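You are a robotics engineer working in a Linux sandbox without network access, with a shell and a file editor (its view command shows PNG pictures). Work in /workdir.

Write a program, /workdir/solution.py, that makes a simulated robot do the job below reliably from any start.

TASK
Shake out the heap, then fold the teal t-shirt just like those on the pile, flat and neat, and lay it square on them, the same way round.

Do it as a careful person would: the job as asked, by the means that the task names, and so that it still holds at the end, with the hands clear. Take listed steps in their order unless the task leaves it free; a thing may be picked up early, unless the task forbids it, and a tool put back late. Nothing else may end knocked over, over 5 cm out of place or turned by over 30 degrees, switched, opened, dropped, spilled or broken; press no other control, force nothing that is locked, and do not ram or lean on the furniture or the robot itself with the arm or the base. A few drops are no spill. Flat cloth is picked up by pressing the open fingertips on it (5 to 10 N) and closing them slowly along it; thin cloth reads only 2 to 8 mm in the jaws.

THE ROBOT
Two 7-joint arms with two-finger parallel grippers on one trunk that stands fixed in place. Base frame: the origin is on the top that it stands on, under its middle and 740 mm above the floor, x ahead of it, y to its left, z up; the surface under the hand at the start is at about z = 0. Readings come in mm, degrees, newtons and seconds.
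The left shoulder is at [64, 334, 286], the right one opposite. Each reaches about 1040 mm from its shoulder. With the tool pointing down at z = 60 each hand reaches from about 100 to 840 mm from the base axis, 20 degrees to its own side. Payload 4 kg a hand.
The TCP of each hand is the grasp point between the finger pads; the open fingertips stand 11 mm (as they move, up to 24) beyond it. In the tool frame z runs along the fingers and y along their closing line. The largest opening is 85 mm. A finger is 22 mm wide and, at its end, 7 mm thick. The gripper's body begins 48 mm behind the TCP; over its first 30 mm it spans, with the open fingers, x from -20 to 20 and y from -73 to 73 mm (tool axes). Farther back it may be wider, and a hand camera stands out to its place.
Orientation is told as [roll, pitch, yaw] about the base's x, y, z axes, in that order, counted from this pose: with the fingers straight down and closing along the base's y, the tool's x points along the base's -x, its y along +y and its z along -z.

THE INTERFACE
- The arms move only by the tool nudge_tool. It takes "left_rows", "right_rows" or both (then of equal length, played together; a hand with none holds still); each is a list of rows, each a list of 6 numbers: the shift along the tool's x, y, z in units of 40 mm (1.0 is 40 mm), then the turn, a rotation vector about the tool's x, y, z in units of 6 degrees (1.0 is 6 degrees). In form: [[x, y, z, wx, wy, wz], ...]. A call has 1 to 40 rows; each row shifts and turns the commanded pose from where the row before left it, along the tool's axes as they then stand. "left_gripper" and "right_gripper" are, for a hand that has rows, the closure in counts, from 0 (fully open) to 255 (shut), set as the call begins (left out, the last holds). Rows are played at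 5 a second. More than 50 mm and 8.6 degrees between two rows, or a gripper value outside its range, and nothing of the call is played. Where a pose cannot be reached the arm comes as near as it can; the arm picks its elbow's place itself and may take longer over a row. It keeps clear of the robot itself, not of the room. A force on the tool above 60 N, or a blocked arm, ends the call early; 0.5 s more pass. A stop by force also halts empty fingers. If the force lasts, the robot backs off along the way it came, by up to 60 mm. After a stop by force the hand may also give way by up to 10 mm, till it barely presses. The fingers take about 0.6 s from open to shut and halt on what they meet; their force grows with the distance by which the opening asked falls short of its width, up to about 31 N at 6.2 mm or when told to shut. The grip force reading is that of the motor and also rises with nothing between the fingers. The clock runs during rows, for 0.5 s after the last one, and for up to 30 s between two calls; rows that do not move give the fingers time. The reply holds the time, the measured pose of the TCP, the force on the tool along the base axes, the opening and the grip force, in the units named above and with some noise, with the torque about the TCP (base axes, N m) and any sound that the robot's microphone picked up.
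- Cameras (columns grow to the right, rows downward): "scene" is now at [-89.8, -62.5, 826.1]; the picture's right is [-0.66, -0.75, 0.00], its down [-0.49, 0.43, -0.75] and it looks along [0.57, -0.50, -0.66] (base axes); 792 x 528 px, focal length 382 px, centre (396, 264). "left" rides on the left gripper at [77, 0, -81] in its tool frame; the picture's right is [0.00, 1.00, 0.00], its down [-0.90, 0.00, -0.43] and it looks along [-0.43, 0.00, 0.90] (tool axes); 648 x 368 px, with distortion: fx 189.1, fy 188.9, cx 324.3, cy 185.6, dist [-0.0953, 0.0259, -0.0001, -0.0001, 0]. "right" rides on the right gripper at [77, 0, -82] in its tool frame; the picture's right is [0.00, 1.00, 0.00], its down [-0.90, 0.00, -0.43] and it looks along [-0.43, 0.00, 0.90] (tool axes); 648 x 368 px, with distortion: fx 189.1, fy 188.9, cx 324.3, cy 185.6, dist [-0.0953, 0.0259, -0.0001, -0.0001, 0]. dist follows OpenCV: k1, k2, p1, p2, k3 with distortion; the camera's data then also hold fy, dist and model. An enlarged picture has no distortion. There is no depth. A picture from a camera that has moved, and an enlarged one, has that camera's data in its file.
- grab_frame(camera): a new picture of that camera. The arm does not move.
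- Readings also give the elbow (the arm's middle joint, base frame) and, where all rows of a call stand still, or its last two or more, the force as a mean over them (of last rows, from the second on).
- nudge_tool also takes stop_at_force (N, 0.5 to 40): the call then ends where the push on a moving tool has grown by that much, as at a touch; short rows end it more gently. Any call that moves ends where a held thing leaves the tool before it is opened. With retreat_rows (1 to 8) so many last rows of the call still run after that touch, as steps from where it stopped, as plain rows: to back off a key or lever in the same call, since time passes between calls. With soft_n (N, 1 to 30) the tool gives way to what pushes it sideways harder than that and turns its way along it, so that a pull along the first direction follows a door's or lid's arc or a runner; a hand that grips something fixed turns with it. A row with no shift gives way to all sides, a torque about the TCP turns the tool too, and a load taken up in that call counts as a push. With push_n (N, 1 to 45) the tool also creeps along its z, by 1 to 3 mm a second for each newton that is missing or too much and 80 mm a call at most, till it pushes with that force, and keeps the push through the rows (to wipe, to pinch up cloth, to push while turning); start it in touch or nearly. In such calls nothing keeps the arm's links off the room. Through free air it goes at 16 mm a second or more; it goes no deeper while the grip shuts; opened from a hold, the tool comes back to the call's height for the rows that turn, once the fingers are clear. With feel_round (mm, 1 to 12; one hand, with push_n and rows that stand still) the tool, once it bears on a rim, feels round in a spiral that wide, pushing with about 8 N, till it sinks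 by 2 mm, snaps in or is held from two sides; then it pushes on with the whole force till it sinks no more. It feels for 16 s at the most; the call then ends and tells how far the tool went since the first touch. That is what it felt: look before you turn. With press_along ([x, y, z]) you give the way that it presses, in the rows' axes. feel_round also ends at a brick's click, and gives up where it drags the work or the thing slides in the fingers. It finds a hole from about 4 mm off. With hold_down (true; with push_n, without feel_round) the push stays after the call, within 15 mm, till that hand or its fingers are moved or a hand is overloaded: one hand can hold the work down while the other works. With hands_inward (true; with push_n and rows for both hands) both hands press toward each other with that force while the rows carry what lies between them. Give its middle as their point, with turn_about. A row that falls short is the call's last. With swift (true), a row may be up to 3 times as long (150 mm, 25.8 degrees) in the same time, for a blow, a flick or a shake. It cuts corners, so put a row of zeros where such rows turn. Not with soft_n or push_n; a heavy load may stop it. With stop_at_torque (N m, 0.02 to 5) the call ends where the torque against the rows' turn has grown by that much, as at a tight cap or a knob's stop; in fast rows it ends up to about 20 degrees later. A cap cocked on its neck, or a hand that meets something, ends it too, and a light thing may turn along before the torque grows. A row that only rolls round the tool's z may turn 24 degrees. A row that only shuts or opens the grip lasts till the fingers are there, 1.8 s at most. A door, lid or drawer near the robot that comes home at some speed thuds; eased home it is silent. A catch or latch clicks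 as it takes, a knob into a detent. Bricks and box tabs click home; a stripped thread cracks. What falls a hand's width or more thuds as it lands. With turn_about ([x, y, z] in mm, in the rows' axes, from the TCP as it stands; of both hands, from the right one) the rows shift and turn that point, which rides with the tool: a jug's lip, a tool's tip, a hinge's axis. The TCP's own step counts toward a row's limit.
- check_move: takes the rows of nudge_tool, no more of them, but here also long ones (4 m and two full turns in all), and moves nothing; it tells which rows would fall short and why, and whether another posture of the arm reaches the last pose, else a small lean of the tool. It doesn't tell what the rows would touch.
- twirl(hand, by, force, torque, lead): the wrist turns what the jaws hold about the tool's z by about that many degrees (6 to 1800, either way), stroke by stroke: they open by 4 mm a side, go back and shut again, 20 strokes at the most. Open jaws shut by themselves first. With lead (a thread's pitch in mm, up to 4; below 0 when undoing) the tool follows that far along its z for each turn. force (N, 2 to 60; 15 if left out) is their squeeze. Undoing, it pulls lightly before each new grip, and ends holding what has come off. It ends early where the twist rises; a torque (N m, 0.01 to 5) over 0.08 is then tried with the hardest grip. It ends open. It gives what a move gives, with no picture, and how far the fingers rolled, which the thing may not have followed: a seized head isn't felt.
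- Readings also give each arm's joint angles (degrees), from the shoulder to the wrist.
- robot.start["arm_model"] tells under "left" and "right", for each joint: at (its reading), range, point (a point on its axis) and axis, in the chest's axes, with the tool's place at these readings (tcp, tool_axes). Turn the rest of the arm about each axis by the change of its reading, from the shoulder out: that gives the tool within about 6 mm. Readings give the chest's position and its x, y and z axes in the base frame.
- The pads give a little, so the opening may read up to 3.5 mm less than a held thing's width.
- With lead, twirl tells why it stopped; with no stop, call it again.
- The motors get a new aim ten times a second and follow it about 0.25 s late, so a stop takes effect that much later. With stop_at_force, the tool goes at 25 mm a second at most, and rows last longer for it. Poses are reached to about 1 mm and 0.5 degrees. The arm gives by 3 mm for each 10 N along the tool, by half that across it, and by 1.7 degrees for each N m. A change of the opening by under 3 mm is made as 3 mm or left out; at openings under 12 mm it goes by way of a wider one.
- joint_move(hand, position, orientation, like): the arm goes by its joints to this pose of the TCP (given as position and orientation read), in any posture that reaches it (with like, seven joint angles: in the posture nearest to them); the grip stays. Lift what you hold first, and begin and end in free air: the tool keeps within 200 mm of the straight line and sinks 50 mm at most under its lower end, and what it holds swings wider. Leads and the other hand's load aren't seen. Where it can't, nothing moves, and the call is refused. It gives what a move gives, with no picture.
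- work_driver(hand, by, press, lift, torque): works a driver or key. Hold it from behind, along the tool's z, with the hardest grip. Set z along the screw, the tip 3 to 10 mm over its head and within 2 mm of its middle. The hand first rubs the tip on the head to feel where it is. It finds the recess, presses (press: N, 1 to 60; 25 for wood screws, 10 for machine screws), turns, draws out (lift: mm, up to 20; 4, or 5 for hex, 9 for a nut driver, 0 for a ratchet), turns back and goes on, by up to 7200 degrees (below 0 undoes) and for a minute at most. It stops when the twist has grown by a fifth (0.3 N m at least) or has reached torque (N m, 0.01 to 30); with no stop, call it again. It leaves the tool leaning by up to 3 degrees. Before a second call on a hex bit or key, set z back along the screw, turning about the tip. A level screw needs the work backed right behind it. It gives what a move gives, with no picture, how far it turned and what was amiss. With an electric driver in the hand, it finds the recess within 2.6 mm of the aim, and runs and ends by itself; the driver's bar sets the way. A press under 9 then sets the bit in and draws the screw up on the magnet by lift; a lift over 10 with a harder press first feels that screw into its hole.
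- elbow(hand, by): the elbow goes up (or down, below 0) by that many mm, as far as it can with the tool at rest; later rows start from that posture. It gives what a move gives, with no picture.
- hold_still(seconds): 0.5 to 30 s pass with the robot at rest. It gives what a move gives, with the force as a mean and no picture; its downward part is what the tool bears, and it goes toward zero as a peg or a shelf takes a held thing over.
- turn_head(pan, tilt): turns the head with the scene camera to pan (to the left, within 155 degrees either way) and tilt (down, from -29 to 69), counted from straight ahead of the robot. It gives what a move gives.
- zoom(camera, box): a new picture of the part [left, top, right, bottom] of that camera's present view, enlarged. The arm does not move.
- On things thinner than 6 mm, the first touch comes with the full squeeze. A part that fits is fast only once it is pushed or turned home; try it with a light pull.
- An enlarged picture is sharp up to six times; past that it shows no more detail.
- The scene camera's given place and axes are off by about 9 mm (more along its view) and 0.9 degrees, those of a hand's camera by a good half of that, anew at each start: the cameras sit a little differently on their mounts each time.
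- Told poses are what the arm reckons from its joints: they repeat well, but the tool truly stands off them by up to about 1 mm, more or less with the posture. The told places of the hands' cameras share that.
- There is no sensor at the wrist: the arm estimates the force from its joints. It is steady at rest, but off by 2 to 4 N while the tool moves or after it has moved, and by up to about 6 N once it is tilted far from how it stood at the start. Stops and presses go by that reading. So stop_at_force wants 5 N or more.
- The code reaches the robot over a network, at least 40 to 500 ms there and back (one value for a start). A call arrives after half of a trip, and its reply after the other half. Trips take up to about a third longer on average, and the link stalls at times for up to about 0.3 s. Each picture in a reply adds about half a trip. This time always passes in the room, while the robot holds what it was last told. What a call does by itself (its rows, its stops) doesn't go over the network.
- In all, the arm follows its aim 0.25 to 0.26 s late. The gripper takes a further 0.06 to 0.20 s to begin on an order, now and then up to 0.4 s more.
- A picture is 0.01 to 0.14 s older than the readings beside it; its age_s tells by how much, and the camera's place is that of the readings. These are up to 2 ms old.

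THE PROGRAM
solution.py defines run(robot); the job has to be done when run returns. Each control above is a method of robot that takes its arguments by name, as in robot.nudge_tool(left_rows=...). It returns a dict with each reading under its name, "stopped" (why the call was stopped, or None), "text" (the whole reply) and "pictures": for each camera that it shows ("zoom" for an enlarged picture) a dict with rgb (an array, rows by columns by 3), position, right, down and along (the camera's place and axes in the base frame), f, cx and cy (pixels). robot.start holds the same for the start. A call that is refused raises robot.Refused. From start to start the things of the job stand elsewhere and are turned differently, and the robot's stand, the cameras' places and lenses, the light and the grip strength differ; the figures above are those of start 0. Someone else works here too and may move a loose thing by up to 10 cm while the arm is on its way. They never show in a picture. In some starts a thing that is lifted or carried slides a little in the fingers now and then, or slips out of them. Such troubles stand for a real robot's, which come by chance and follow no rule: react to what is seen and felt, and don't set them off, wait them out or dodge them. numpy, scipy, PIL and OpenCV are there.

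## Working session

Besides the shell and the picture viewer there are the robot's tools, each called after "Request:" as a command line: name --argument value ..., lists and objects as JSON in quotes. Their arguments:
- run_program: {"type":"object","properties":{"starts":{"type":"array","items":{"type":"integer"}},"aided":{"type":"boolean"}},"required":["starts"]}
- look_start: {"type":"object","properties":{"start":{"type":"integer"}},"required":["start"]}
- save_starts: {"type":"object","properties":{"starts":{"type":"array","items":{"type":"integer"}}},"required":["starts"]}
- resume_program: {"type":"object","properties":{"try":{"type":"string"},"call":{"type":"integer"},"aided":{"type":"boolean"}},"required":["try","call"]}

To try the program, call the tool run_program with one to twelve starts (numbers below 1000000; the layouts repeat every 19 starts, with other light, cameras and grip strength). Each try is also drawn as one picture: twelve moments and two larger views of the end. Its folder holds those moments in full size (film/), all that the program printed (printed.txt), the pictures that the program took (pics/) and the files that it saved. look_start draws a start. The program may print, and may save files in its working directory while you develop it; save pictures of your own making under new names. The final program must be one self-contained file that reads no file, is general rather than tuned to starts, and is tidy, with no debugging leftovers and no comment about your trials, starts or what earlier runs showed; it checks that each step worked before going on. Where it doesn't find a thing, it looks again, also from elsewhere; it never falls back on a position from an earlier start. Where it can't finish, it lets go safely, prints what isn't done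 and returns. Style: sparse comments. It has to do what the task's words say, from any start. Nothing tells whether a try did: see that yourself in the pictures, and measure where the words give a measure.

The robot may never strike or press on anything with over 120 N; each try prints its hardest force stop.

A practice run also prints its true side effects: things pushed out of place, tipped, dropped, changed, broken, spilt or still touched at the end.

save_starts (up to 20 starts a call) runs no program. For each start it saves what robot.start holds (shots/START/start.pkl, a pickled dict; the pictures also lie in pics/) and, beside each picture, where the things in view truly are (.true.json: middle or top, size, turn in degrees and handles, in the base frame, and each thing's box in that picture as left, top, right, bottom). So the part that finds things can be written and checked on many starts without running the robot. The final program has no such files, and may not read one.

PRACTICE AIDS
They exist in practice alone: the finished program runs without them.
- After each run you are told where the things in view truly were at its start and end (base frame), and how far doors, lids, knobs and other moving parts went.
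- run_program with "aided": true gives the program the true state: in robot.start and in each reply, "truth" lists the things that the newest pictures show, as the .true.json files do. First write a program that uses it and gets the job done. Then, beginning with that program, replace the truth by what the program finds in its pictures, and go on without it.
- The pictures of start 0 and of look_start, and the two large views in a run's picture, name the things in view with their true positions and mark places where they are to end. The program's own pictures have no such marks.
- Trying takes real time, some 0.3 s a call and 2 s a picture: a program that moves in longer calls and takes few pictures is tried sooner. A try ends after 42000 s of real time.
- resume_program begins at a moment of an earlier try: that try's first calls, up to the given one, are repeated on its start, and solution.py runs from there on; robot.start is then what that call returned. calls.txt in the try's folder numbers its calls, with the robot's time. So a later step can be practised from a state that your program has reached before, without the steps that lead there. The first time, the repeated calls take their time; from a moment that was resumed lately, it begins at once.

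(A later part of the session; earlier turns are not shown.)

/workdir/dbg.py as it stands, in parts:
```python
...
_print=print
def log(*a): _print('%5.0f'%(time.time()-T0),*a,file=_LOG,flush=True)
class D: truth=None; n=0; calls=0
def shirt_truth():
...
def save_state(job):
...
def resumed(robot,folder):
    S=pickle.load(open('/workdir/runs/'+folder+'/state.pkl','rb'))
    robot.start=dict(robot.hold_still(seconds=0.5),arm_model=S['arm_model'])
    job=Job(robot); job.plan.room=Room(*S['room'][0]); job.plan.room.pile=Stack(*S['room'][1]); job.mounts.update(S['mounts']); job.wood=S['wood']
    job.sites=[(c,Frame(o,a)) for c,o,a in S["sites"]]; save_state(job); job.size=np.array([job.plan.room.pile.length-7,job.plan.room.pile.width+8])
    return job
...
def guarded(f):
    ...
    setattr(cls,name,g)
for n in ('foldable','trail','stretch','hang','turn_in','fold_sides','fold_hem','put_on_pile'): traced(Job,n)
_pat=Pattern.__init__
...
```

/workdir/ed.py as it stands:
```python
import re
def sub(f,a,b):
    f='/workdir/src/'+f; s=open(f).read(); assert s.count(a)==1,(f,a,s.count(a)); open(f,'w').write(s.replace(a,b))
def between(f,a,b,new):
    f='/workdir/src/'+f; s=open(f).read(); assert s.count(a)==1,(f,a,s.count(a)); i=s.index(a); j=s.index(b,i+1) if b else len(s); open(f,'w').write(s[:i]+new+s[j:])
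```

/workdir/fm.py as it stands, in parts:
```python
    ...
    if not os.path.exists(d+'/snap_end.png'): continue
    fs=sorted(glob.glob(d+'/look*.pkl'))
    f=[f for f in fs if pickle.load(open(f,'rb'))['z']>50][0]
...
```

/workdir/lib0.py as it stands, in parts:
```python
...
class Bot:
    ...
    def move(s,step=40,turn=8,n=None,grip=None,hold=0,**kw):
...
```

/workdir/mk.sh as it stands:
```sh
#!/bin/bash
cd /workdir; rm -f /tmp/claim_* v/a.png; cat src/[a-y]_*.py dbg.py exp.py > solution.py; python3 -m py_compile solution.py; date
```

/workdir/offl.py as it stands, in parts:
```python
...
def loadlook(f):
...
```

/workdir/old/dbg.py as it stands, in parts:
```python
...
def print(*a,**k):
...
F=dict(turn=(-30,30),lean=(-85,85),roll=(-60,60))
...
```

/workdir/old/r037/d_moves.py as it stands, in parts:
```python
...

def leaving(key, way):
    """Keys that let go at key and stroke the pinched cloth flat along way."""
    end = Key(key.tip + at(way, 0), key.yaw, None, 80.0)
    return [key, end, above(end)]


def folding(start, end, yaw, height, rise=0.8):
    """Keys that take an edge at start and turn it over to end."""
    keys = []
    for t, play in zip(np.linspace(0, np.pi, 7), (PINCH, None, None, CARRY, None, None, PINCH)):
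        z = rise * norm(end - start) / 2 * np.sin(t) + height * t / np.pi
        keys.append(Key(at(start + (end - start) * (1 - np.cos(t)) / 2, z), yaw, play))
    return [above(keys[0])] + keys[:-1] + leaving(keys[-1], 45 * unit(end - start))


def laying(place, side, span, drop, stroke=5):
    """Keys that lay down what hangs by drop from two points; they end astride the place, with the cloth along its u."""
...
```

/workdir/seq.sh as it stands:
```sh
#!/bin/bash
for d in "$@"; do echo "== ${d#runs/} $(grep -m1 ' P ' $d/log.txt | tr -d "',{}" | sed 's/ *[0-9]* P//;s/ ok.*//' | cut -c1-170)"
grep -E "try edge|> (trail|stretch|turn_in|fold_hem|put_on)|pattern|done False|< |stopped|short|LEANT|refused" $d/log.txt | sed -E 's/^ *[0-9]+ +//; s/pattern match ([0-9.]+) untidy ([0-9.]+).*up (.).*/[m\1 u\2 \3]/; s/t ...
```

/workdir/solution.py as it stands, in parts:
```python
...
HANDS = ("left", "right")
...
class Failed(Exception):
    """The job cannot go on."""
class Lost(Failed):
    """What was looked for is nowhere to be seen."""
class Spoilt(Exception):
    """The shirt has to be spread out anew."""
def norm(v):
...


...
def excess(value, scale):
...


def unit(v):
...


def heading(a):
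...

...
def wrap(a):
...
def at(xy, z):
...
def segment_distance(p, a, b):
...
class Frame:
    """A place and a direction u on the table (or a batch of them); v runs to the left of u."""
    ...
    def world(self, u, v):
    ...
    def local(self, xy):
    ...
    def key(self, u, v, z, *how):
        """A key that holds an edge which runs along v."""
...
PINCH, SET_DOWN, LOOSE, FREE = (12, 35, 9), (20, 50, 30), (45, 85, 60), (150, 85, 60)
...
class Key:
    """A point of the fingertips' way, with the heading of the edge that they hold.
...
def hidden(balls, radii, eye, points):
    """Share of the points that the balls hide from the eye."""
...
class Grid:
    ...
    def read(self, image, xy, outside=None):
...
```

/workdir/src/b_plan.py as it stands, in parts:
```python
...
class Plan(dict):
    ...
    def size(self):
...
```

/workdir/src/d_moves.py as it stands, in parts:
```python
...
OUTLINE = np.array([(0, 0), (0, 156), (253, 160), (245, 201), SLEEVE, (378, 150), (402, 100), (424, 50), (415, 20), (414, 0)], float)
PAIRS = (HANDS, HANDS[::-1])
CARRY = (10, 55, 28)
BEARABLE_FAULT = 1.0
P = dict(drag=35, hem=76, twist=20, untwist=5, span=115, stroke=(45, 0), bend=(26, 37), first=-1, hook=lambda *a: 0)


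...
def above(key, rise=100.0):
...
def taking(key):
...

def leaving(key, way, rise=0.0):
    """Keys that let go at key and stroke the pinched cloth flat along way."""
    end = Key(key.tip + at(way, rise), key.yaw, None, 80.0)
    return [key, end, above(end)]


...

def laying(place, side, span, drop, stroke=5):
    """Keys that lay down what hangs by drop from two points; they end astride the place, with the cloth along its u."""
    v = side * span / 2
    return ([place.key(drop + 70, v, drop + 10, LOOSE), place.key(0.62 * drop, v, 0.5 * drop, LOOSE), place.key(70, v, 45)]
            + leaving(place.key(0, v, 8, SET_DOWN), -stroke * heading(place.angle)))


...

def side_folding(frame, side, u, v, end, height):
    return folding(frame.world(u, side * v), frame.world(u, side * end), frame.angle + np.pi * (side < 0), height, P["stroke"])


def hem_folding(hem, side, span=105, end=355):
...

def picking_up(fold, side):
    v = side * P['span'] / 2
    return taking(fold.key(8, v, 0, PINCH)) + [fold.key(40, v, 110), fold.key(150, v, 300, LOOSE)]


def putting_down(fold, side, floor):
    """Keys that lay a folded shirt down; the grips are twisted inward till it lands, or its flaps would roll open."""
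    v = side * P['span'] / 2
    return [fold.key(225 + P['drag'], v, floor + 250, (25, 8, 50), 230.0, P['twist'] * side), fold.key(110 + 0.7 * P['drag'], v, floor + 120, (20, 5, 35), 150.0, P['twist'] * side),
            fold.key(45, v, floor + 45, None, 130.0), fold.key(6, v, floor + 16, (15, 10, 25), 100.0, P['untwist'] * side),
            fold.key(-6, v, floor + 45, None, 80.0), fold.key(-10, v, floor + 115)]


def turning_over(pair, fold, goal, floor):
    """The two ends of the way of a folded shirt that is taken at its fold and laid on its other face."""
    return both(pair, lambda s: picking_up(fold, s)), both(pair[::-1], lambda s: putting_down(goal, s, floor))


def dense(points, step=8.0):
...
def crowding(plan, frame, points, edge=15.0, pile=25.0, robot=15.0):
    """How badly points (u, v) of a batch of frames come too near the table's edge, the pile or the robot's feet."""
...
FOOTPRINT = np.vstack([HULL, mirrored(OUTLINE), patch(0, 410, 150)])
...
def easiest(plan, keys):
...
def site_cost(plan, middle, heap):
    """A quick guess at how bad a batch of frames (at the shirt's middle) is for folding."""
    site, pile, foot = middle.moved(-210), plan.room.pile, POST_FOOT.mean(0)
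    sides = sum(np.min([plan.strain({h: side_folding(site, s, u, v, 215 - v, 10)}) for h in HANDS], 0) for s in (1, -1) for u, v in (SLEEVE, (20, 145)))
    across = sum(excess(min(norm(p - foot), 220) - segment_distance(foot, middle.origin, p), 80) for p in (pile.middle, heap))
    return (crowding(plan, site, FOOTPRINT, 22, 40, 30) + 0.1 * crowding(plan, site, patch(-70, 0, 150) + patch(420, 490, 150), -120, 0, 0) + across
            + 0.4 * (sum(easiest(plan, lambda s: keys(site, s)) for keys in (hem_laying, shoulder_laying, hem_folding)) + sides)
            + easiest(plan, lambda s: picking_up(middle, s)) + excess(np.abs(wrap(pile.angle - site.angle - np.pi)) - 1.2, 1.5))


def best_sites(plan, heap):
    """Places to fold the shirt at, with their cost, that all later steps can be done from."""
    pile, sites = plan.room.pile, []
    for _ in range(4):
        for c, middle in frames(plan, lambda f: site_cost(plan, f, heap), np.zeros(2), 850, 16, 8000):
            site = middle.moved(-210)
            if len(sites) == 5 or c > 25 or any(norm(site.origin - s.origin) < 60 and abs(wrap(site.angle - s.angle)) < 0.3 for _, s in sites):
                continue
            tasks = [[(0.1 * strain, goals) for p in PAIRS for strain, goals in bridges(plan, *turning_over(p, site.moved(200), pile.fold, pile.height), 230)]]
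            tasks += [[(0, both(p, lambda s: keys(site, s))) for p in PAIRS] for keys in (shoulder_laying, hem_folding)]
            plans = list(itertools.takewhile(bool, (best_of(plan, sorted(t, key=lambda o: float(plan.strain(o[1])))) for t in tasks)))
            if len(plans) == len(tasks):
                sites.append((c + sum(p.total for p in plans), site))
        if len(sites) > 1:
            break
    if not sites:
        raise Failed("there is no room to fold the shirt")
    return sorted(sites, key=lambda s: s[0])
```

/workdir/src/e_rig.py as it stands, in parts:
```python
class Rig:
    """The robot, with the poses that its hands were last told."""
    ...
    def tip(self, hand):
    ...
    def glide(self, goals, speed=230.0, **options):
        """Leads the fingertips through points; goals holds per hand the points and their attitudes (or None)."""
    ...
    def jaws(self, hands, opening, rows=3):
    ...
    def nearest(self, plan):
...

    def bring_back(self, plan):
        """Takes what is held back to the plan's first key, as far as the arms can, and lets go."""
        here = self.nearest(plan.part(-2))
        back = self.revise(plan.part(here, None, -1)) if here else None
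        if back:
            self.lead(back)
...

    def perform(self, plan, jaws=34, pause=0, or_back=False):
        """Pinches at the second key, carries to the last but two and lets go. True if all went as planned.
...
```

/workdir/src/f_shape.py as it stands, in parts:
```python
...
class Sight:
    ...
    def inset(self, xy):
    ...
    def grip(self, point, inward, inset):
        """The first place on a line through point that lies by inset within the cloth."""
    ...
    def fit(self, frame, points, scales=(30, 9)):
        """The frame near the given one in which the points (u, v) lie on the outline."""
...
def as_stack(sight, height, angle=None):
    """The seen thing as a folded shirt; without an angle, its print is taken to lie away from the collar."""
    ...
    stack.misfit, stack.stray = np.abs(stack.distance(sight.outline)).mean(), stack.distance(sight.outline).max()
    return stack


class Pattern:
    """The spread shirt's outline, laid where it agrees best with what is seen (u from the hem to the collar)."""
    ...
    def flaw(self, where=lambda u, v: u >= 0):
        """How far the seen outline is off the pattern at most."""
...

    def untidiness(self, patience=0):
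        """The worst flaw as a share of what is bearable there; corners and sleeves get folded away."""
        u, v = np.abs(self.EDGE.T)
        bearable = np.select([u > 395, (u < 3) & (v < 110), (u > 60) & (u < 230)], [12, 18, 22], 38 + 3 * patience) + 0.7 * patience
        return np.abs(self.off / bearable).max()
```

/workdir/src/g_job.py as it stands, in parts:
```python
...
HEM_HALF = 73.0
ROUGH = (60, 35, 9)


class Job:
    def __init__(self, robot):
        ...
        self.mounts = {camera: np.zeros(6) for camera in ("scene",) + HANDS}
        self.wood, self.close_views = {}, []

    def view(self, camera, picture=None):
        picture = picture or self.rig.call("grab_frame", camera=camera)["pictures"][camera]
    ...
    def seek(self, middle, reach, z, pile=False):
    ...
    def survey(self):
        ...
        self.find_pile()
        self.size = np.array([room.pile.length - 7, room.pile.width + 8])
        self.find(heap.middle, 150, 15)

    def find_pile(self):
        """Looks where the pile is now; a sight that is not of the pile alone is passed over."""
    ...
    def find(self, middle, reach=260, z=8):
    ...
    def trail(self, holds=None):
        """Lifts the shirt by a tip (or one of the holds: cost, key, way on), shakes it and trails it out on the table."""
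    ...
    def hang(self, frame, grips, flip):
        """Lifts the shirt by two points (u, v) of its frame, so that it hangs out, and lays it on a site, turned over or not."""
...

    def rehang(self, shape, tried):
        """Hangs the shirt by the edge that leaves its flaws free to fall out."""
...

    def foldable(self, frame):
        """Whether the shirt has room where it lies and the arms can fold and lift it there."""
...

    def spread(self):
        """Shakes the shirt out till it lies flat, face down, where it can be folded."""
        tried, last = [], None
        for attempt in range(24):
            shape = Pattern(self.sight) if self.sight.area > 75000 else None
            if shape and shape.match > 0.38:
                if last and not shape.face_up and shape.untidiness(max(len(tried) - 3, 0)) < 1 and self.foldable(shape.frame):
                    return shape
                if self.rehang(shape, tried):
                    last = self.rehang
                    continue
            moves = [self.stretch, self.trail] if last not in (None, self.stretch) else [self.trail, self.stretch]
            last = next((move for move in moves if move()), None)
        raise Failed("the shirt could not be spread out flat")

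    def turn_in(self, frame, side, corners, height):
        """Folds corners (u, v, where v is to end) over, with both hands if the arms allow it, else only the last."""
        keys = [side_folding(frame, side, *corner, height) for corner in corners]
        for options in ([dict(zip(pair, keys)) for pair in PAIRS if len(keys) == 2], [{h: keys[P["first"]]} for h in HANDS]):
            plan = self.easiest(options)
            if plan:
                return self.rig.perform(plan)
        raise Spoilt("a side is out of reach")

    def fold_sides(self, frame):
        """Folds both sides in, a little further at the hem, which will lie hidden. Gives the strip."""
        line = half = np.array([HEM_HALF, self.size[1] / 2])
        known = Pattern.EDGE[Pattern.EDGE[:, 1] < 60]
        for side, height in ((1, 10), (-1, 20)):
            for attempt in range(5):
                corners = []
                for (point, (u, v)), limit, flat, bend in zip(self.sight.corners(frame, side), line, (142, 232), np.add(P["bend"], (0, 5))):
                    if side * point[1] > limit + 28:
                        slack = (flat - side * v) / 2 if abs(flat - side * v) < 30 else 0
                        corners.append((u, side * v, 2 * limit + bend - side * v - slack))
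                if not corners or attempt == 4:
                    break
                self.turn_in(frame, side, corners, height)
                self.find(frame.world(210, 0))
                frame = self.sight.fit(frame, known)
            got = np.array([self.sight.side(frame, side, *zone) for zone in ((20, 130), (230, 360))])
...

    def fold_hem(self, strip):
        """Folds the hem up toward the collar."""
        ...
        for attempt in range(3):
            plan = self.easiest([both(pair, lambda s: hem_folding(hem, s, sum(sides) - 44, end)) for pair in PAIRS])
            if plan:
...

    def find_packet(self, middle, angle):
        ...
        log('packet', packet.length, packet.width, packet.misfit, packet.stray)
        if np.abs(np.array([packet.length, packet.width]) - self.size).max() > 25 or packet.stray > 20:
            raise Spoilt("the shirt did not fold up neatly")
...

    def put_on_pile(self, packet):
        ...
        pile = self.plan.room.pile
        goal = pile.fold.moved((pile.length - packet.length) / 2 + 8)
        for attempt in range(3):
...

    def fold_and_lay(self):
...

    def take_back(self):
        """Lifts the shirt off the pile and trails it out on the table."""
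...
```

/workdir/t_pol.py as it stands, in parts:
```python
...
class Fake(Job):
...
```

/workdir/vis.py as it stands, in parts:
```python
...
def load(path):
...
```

View /workdir/v/a.png

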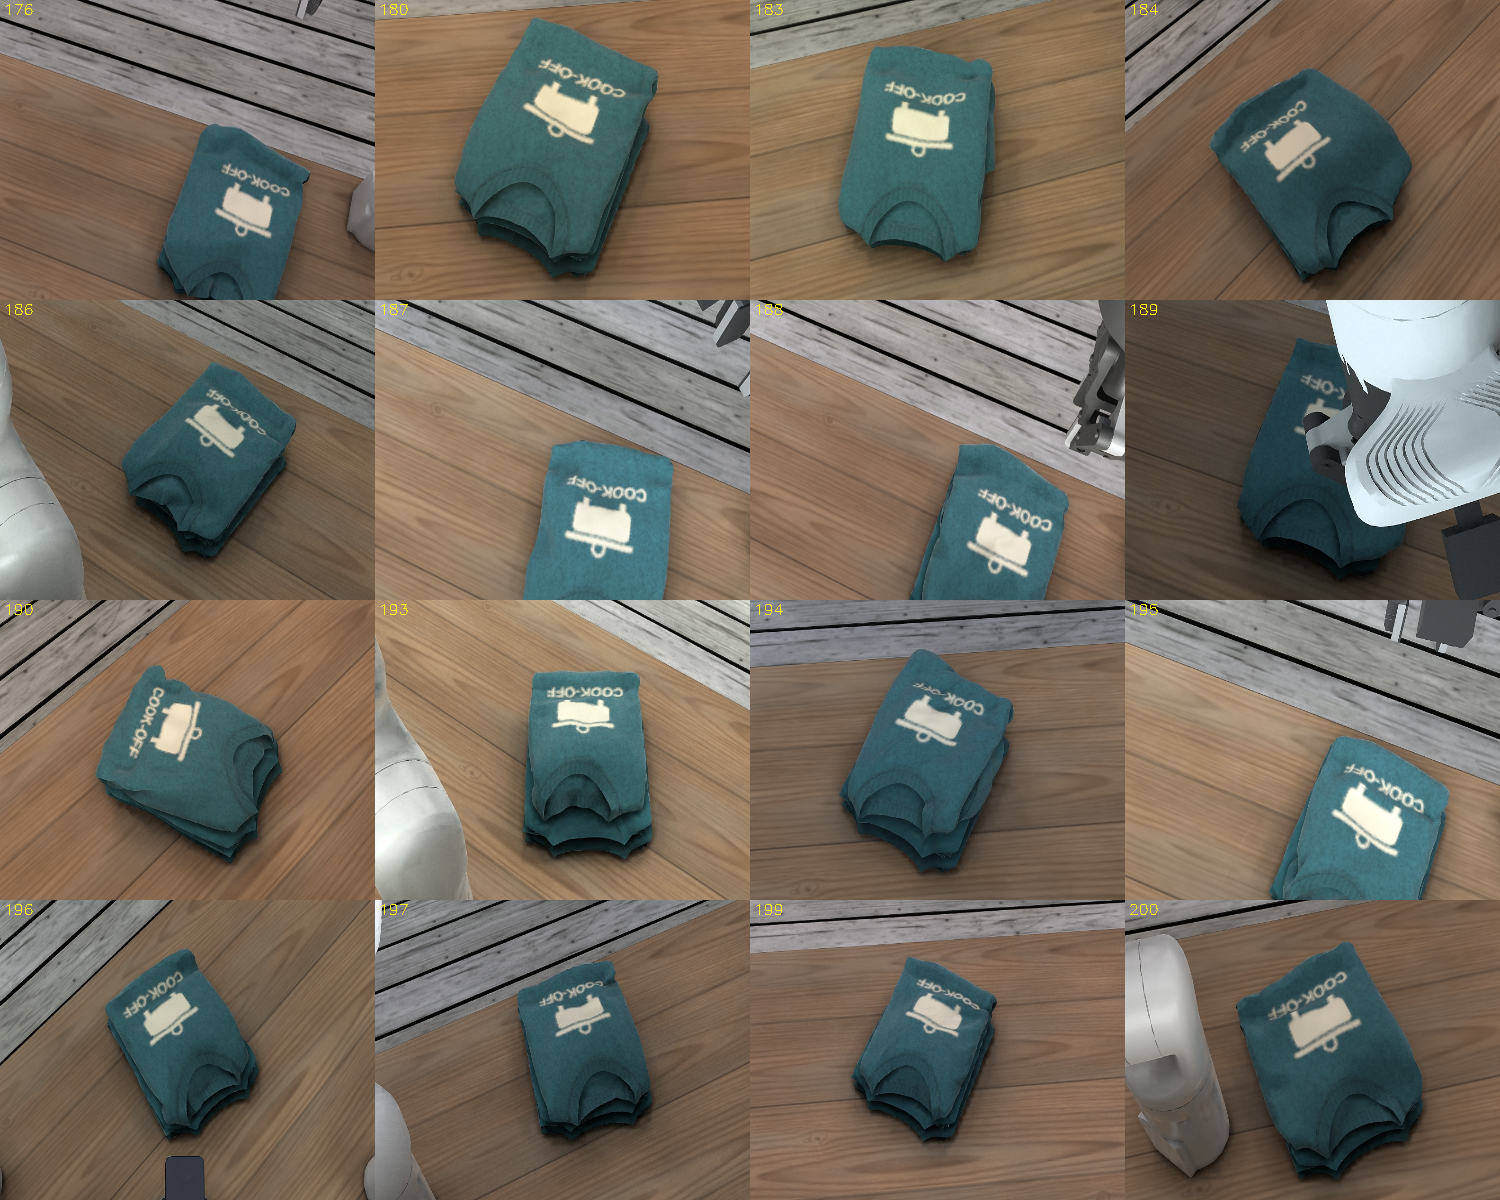

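```bash
cd /workdir && python3 - <<'E'
from ed import *
# sites: stay on one side of the robot and of the pile
sub('d_moves.py',"    return (crowding(plan, site, FOOTPRINT, 22, 40, 30)","    across = across + excess(200 - segment_distance(pile.middle, middle.origin, heap), 150)\n    return (crowding(plan, site, FOOTPRINT, 22, 40, 30)")
sub('d_moves.py',"            if len(sites) == 5 or c > 25 or any(norm(site.origin - s.origin) < 60 and abs(wrap(site.angle - s.angle)) < 0.3 for _, s in sites):",
"""            known = any(norm(site.origin - s.origin) < 60 and abs(wrap(site.angle - s.angle)) < 0.3 for _, s in sites)
            if len(sites) == 5 or c > 25 or known or (sites and norm(middle.origin - sites[0][1].world(210, 0)) > 400):""")
# fixed parameters
sub('d_moves.py',"P = dict(drag=35, hem=76, twist=20, untwist=5, span=115, stroke=(45, 0), bend=(26, 37), first=-1, hook=lambda *a: 0)\n","FOLD_SPAN = 115.0\n")
between('d_moves.py','def leaving(','def laying(','''def leaving(key, way):
    """Keys that let go at key and stroke the pinched cloth flat along way."""
    end = Key(key.tip + at(way, 0), key.yaw, None, 80.0)
    return [key, end, above(end)]


def folding(start, end, yaw, height):
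    """Keys that take an edge at start and turn it over to end."""
    keys = []
    for t, play in zip(np.linspace(0, np.pi, 7), (PINCH, None, None, CARRY, None, None, PINCH)):
        z = 0.4 * norm(end - start) * np.sin(t) + height * t / np.pi
        keys.append(Key(at(start + (end - start) * (1 - np.cos(t)) / 2, z), yaw, play))
    return [above(keys[0])] + keys[:-1] + leaving(keys[-1], 45 * unit(end - start))


''')
sub('d_moves.py',', height, P["stroke"])',', height)')
between('d_moves.py','def picking_up(','def turning_over(','''def picking_up(fold, side):
    v = side * FOLD_SPAN / 2
    return taking(fold.key(8, v, 0, PINCH)) + [fold.key(40, v, 110), fold.key(150, v, 300, LOOSE)]


def putting_down(fold, side, floor):
    """Keys that lay a folded shirt down; the grips are twisted inward till it lands, or its flaps would roll open."""
    v = side * FOLD_SPAN / 2
    return [fold.key(260, v, floor + 250, (25, 8, 50), 230.0, 20 * side), fold.key(135, v, floor + 120, (20, 5, 35), 150.0, 20 * side),
            fold.key(45, v, floor + 45, None, 130.0), fold.key(6, v, floor + 16, (15, 10, 25), 100.0, 5 * side),
            fold.key(-6, v, floor + 45, None, 80.0), fold.key(-10, v, floor + 115)]


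''')
between('f_shape.py','    def untidiness(',None,'''    def untidiness(self, patience=0):
        """The worst flaw as a share of what is bearable there; corners and sleeves get folded away."""
        u, v = np.abs(self.EDGE.T)
        bearable = np.select([u > 395, (u < 3) & (v < 110), u < 60, u < 230], [12, 18, 38, 22], 62) + 0.7 * patience
        return np.abs(self.off / bearable).max()

    def tucked(self, side):
        return self.flaw(lambda u, v: (u > 230) & (v * side > 120)) > 38
''')
between('g_job.py','    def rehang(','    def foldable(','''    def edges(self, shape):
        """The edges that the shirt can be taken by, each with two grips (u, v): a side, "hem" or "shoulders"."""
        frame, found, hems = shape.frame, {}, []
        for s in (1, -1):
            (corner, hem), (_, sleeve) = self.sight.corners(frame, s)
            if norm(corner - OUTLINE[1] * (1, s)) < 50:
                hems.append(hem)
                if norm(hem - sleeve) > 220:
                    found[s] = np.array([hem, sleeve])
        if len(hems) == 2:
            found["hem"] = np.array(hems)
        if shape.flaw(lambda u, v: (u > 372) & (abs(v) > 90)) < 25:
            found["shoulders"] = frame.local(np.array([self.sight.grip(frame.world(385, 135 * s), -heading(frame.angle), 14) for s in (1, -1)]))
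        return found

    def rehang(self, shape, tried):
        """Hangs the shirt by the edge that leaves its flaws free to fall out."""
        flap, rumpled = shape.flaw(lambda u, v: u > 400) > 20, shape.flaw(lambda u, v: u < 230) > 22
        by_side = any(edge in (1, -1) for edge, _ in tried[-1:])
        costs = {s: 0.02 * min(shape.flaw(lambda u, v: v * s > 120), 80) + 2 * flap + 2.5 * (rumpled and by_side) for s in (1, -1)}
        costs.update(hem=1.0 if flap else 4.0, shoulders=1.5 + 4 * flap + 3 * (not rumpled))
        options = [(costs[edge] + 2.0 * (flip != shape.face_up) + 0.5 * flip + 1.2 * tried[-3:].count((edge, shape.face_up)), edge, grips, flip)
                   for edge, grips in self.edges(shape).items() for flip in (False, True)]
        for _, edge, grips, flip in sorted(options, key=lambda o: o[0]):
            log(' try edge', {'hem': 2, 'shoulders': 3}.get(edge, edge), 'flip', flip)
            if self.hang(shape.frame, grips, flip):
                tried.append((edge, shape.face_up))
                return True
        return False

    def free_sleeve(self, shape):
        """Hangs the shirt by one side if the other sleeve is tucked in and the arms can do it."""
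        edges = self.edges(shape)
        return any(s in edges and shape.tucked(-s) and self.hang(shape.frame, edges[s], False) for s in (1, -1))

''')
between('g_job.py','    def spread(','    def fold_hem(','''    def spread(self):
        """Shakes the shirt out till it lies flat, face down, where it can be folded."""
        tried, last, touch_ups = [], None, 2
        for _ in range(24):
            shape = Pattern(self.sight) if self.sight.area > 75000 else None
            if shape and shape.match > 0.38:
                if last and not shape.face_up and shape.untidiness(max(len(tried) - 3, 0)) < 1:
                    if touch_ups and self.free_sleeve(shape):
                        touch_ups -= 1
                        continue
                    if self.foldable(shape.frame):
                        return shape
                if self.rehang(shape, tried):
                    last = self.rehang
                    continue
            moves = [self.stretch, self.trail] if last not in (None, self.stretch) else [self.trail, self.stretch]
            last = next((move for move in moves if move()), None)
        raise Failed("the shirt could not be spread out flat")

    def turn_in(self, frame, side, corners, height):
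        """Folds corners (u, v, where v is to end) over, with both hands if the arms allow it, else only the first."""
        keys = [side_folding(frame, side, *corner, height) for corner in corners]
        alone = side_folding(frame, side, *np.subtract(corners[0], (0, 0, 20)), height)
        for options in ([dict(zip(pair, keys)) for pair in PAIRS if len(keys) == 2], [{h: alone} for h in HANDS]):
            plan = self.easiest(options)
            if plan:
                return self.rig.perform(plan)
        raise Spoilt("a side is out of reach")

    def fold_sides(self, frame):
        """Folds both sides in, a little further at the hem, which will lie hidden. Gives the strip."""
        line = half = np.array([HEM_HALF, self.size[1] / 2])
        known = Pattern.EDGE[Pattern.EDGE[:, 1] < 60]
        for side, height in ((1, 10), (-1, 20)):
            for attempt in range(5):
                corners = []
                for (point, (u, v)), limit, flat, bend in zip(self.sight.corners(frame, side), line, (142, 232), (26, 42)):
                    if side * point[1] > limit + 28:
                        slack = (flat - side * v) / 2 if abs(flat - side * v) < 30 else 0
                        corners.append((u, side * v, 2 * limit + bend - side * v - slack))
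                if not corners or attempt == 4:
                    break
                self.turn_in(frame, side, corners, height)
                self.find(frame.world(210, 0))
                frame = self.sight.fit(frame, known)
            got = np.array([self.sight.side(frame, side, *zone) for zone in ((20, 130), (230, 360))])
            log('side', side, 'line', line, 'got', got, 'moves', attempt)
            if corners or (np.abs(got - line - (3, 0)) > (21, 14)).any():
                raise Spoilt("a side did not fold straight")
            line = half - (got - half - (3, 0)) / 2 - (0, 2)
            known = np.vstack([known[known[:, 1] > -60], dense(np.stack([(75, 295), got], -1))])
        return as_stack(self.sight, 20, frame.angle)

''')
sub('g_job.py',"hem_folding(hem, s, sum(sides) - 44, end)","hem_folding(hem, s, max(sum(sides) - 44, 105), end)")
sub('g_job.py',"self.size = np.array([room.pile.length - 7, room.pile.width + 8])","self.size = np.array([room.pile.length, room.pile.width + 8])")
sub('g_job.py',"""        if np.abs(np.array([packet.length, packet.width]) - self.size).max() > 25 or packet.stray > 20:""",
"""        if (np.abs((packet.length, packet.width + 4) - self.size) > np.add((14, 14), self.grace)).any() or packet.stray > 11 + self.grace:""")
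sub('g_job.py',"(pile.length - packet.length) / 2 + 8)","(pile.length - packet.length) / 2 + 10)")
sub('g_job.py',"        self.wood, self.close_views = {}, []\n","        self.wood, self.close_views = {}, []\n        self.grace = 0\n")
between('g_job.py','    def take_back(',None,'''    def faults(self):
        """What is amiss with the shirt on the pile."""
        pile = self.plan.room.pile
        top, frame = self.seek(pile.middle, 150, pile.height + 16, True), Frame(pile.middle, pile.angle)
        u, v = frame.local(top.outline).T
        ink = frame.local(top.grid.xy[top.ink]).mean(0) if top.inked else np.zeros(2)
        bulges = [edge.max() - np.median(edge[np.abs(along) < 65]) for edge, along in ((a[a > 0], b[a > 0]) for a, b in ((v, u), (-v, u), (-u, v)))]
        log('final L %.0f W %.0f u %.0f %.0f v %.0f %.0f' % (np.ptp(u), np.ptp(v), u.min(), u.max(), v.min(), v.max()), 'bulges', np.array(bulges), 'ink %.2f' % (top.inked / pile.inked), ink, 'pile', pile.ink)
        over = {"it is larger than those on the pile": max(np.ptp(u) - pile.length, np.ptp(v) - pile.width) - 23,
                "it is not square on the pile": max(np.abs(u).max() - pile.length / 2, np.abs(v).max() - pile.width / 2) - 20,
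                "something sticks out": max(bulges) - 12,
                "its collar is not in the middle": abs(ink[1] - pile.ink[1]) - 15,
                "its collar does not lie on that of the pile": pile.ink[0] + 1 - ink[0],
                "its front is not smooth": 100 * (0.72 - top.inked / pile.inked)}
        return [what for what, by in over.items() if by > self.grace]

    def take_back(self):
        """Lifts the shirt off the pile and trails it out on the table."""
        pile = self.plan.room.pile
        for u in (-50, -110, -170):
            point = at(pile.world(u, 0), pile.height + 4)
            with contextlib.suppress(Lost):
                if self.trail([(0, Key(point, pile.angle + turn, ROUGH), np.zeros(2)) for turn in (0, np.pi / 2)]):
                    return self.find_pile()
        raise Lost("the shirt could not be taken up again")

    def work(self):
        """Does the job, anew as long as the result is not neat. Gives what is left amiss."""
        self.survey()
        for turn in range(ROUNDS):
            self.grace = max(turn - 3, 0)
            try:
                self.fold_and_lay()
                faults = self.faults()
                log('FAULTS', faults)
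                if not faults or turn == ROUNDS - 1:
                    return faults
            except Spoilt as spoilt:
                log('SPOILT', spoilt)
                faults = [str(spoilt)]
                continue
            except Lost:
                log('LOST')
                faults = ["the shirt went astray"]
            self.take_back()
        return faults


def run(robot):
    job = Job(robot)
    try:
        faults = job.work()
    except (Failed, robot.Refused) as failure:
        faults = [str(failure)]
        job.rig.release()
    print("Not done: " + "; ".join(faults) if faults else "The shirt lies folded on the pile.")
''')
sub('g_job.py',"ROUGH = (60, 35, 9)\n","ROUGH = (60, 35, 9)\nROUNDS = 10\n")
sub('f_shape.py',"    return stack\n","    stack.inked, stack.ink = sight.inked, Frame(stack.middle, angle).local(sight.grid.xy[sight.ink]).sum(0) / max(sight.ink.sum(), 1)\n    return stack\n")
sub('e_rig.py',"    def bring_back(self, plan):",'''    def release(self):
        """Opens both hands and raises them clear of the table."""
        for h in HANDS:
            with contextlib.suppress(self.robot.Refused):
                self.jaws([h], 60)
                self.glide({h: (at(self.tip(h), max(self.tip(h)[2] + 1, 150)), None)})

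    def bring_back(self, plan):''')
s=open('dbg.py').read()
s=s.replace("for n in ('foldable','trail','stretch','hang','turn_in','fold_sides','fold_hem','put_on_pile')","for n in ('foldable','trail','stretch','hang','turn_in','fold_sides','fold_hem','put_on_pile','take_back','free_sleeve')")
s=s.replace("job.size=np.array([job.plan.room.pile.length-7,","job.size=np.array([job.plan.room.pile.length,")
open('dbg.py','w').write(s)
E
cat > exp.py <<'E'
_survey=Job.survey
def survey(self):
    _survey(self); save_state(self); log('sites',[(round(float(c),1),*f.world(210,0).round().tolist(),int(np.degrees(f.angle))) for c,f in self.sites],'pile',self.plan.room.pile.length,self.plan.room.pile.width)
Job.survey=survey
_faults=Job.faults
def faults(self):
    r=_faults(self); t=shirt_truth(); p=self.plan.room.pile; F=Frame(p.middle,p.angle)
    if t:
        o=np.array(t['own_corners']+[t['neck']])
        _print('LAID look',D.n,F.local(np.array(t['corners'])).round().astype(int).tolist(),'neck',F.local(o[4]).round(),'top',t['top_z'],r)
    return r
Job.faults=faults
_bb=Rig.bring_back
def bring_back(self,plan):
    log('  BRINGBACK',self.nearest(plan)); return _bb(self,plan)
Rig.bring_back=bring_back
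ROUNDS=4
run=guarded(run)
E
sed -i 's/grep -E "try edge|> (trail|stretch|turn_in|fold_hem|put_on)|pattern|done False|< |stopped|short|LEANT|refused"/grep -E "try edge|> (trail|stretch|turn_in|fold_hem|put_on|take_back|free_sleeve)|pattern|done False|< [^f]|< fold|stopped|short|LEANT|refused|SPOILT|FAULTS|LOST|BRINGBACK"/' seq.sh
./mk.sh && python3 -m pyflakes solution.py 2>/dev/null | head; grep -n "P\[" src/*.py; OMP_NUM_THREADS=1 timeout 400 python3 - <<'E'
from t_pol import *
s=loadlook('runs/039_start190/look08.pkl'); j=Fake(0,s); j.grace=0
sh=Pattern(s); print(sh.match,sh.untidiness(),sh.face_up,sh.tucked(1),sh.tucked(-1),j.edges(sh).keys()); t=time.time(); print(j.free_sleeve(sh),time.time()-t); print(j.rehang(sh,[]),bool(j.foldable(sh.frame)),time.time()-t)
for d in sorted(glob.glob('runs/03[89]*/snap_end.png')):
    d=d[:-13]; fs=sorted(glob.glob(d+'/look*.pkl')); k=[i for i,f in enumerate(fs) if pickle.load(open(f,'rb'))['z']>50][0]
    top=loadlook(fs[k]); j.plan.room=top.room; j.plan.room.pile=as_stack(loadlook(fs[k-2]),42); j.seek=lambda *a: top
    print(d[-3:],j.faults())
E
```

```text
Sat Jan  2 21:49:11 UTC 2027
0.7985347985347986 1.0548283217377734 False True True dict_keys([1, -1, 'hem', 'shoulders'])
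   perform cost 1.0 l [ 623. -150.   -1.]>[ 268. -522.    8.] r [ 312. -270.   -1.]>[ 602. -483.    8.]
True 0.9555706977844238
 try edge -1 flip False
 try edge 1 flip False
   perform cost 1.1 l [ 623. -150.   -1.]>[ 268. -522.    8.] r [ 312. -270.   -1.]>[ 602. -483.    8.]
True True 7.6907429695129395Traceback (most recent call last):
  File "<stdin>", line 7, in <module>
  File "/workdir/src/g_job.py", line 345, in faults
    bulges = [edge.max() - np.median(edge[np.abs(along) < 65]) for edge, along in ((a[a > 0], b[a > 0]) for a, b in ((v, u), (-v, u), (-u, v)))]
              ~~~~~~~~^^
    return umr_maximum(a, axis, None, out, keepdims, initial, where)
ValueError: zero-size array to reduction operation maximum which has no identity
```

```bash
cd /workdir && python3 - <<'E'
from ed import *
sub('g_job.py',"""        u, v = frame.local(top.outline).T
        ink = frame.local(top.grid.xy[top.ink]).mean(0) if top.inked else np.zeros(2)
        bulges = [edge.max() - np.median(edge[np.abs(along) < 65]) for edge, along in ((a[a > 0], b[a > 0]) for a, b in ((v, u), (-v, u), (-u, v)))]
""","""        if top.inset(pile.middle) < 40 or not top.inked:
            return ["it does not lie face up on the pile"]
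        (u, v), ink = frame.local(top.outline).T, frame.local(top.grid.xy[top.ink]).mean(0)
        bulges = [out.max() - np.median(out[(out > 0) & (np.abs(along) < 65)]) for out, along in ((v, u), (-v, u), (-u, v))]
""")
E
./mk.sh; OMP_NUM_THREADS=1 timeout 400 python3 - <<'E'
from t_pol import *
j=Fake(0,None); j.grace=0
for d in sorted(glob.glob('runs/03[89]*/snap_end.png')):
    d=d[:-13]; fs=sorted(glob.glob(d+'/look*.pkl')); Z=[pickle.load(open(f,'rb'))['z'] for f in fs]; k=[i for i,z in enumerate(Z) if z>50][0]
    top=loadlook(fs[k]); j.plan.room=top.room; j.plan.room.pile=as_stack(loadlook(fs[max(i for i in range(k) if Z[i]==42)]),42); j.seek=lambda *a: top
    print(d[-3:],[f[:22] for f in j.faults()])
E
```

```text
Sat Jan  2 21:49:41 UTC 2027
final L 246 W 218 u -122 124 v -112 106 bulges [ 4.6 10.3  5.9] ink 0.89 [-24.   -0.4] pile [-48.    0.8]
171 ['it is larger than thos', 'it is not square on th']
final L 241 W 191 u -127 114 v -92 99 bulges [8.3 5.2 5.9] ink 0.98 [-25.9 -10.5] pile [-46.5  -0.5]
173 ['it is larger than thos', 'it is not square on th']
final L 239 W 189 u -128 111 v -90 98 bulges [2.  2.4 5.6] ink 0.80 [-29.5  17.8] pile [-47.9   0.8]
176 ['it is not square on th', 'its collar is not in t']
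final L 239 W 185 u -131 108 v -96 89 bulges [3.8 1.6 3.7] ink 0.89 [-38.7   0.4] pile [-46.8  -0.4]
180 ['it is larger than thos', 'it is not square on th']
final L 251 W 193 u -129 122 v -93 100 bulges [6.4 2.5 4.1] ink 0.96 [-18.5   1.2] pile [-46.2   1.3]
183 ['it is larger than thos', 'it is not square on th']
final L 243 W 220 u -124 119 v -96 123 bulges [6.7 6.  4.9] ink 0.93 [-29.7  -9.8] pile [-46.6   1. ]
184 ['it is larger than thos', 'it is not square on th']
final L 246 W 183 u -127 119 v -93 90 bulges [2.  2.7 2.9] ink 0.90 [-30.4  -2.3] pile [-47.7   0.2]
186 ['it is larger than thos']
final L 239 W 187 u -123 116 v -98 90 bulges [2.4 6.7 2.6] ink 0.89 [-23.3  -4.7] pile [-47.9   0.5]
187 ['it is larger than thos']
final L 246 W 179 u -134 112 v -88 91 bulges [2.8 3.2 7.1] ink 0.91 [-24.1  16.6] pile [-48.9   0.5]
188 ['it is larger than thos', 'it is not square on th', 'its collar is not in t']
final L 245 W 202 u -125 120 v -93 109 bulges [9.3 1.3 2.9] ink 0.98 [-26.9  -4.7] pile [-46.4   0.1]
189 ['it is larger than thos', 'it is not square on th']
final L 225 W 184 u -122 104 v -93 92 bulges [ 4.1 10.7  2.1] ink 0.87 [-41.3   9.4] pile [-47.8   0.8]
190 []
final L 232 W 173 u -123 109 v -89 84 bulges [2.2 1.8 1.8] ink 0.91 [-51.   -4.8] pile [-47.3  -0.5]
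193 ['its collar does not li']
final L 238 W 186 u -130 108 v -91 95 bulges [ 4.5  3.2 13.9] ink 0.82 [-37.2  -5.8] pile [-46.6   0.2]
194 ['it is larger than thos', 'it is not square on th', 'something sticks out']
final L 221 W 173 u -115 106 v -87 86 bulges [2.3 1.9 2.9] ink 0.84 [-35.3  -1.5] pile [-47.7   0.4]
195 []
final L 222 W 172 u -117 106 v -87 85 bulges [2.2 1.8 2.2] ink 0.87 [-39.2  -7.3] pile [-46.8  -0.1]
196 []
final L 225 W 177 u -119 106 v -88 90 bulges [2.3 4.3 4.2] ink 0.87 [-39.   2.] pile [-47.2  -0. ]
197 []
final L 224 W 173 u -114 110 v -89 84 bulges [1.8 2.2 4. ] ink 0.86 [-36.2   1.9] pile [-46.4   0.4]
199 []
final L 221 W 192 u -115 105 v -97 95 bulges [3.8 2.6 4.4] ink 0.72 [-36.3   5.4] pile [-47.3  -0.6]
200 []
final L 226 W 190 u -119 107 v -107 83 bulges [ 2.4 10.1  3.4] ink 0.90 [-46.6  -6. ] pile [-47.5  -0.4]
202 ['its collar does not li']
final L 226 W 181 u -119 107 v -88 93 bulges [2.8 3.4 5.9] ink 0.87 [-28.8   4.1] pile [-47.6   0.3]
204 []
```

```bash
cd /workdir && python3 - <<'E'
from ed import *
sub('g_job.py','max(bulges) - 12','max(bulges) - 10')
sub('g_job.py','(0.72 - top.inked','(0.65 - top.inked')
E
mkdir -p old/r040 && cp src/*.py old/r040/ && ./mk.sh
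```

```text
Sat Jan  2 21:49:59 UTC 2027
```

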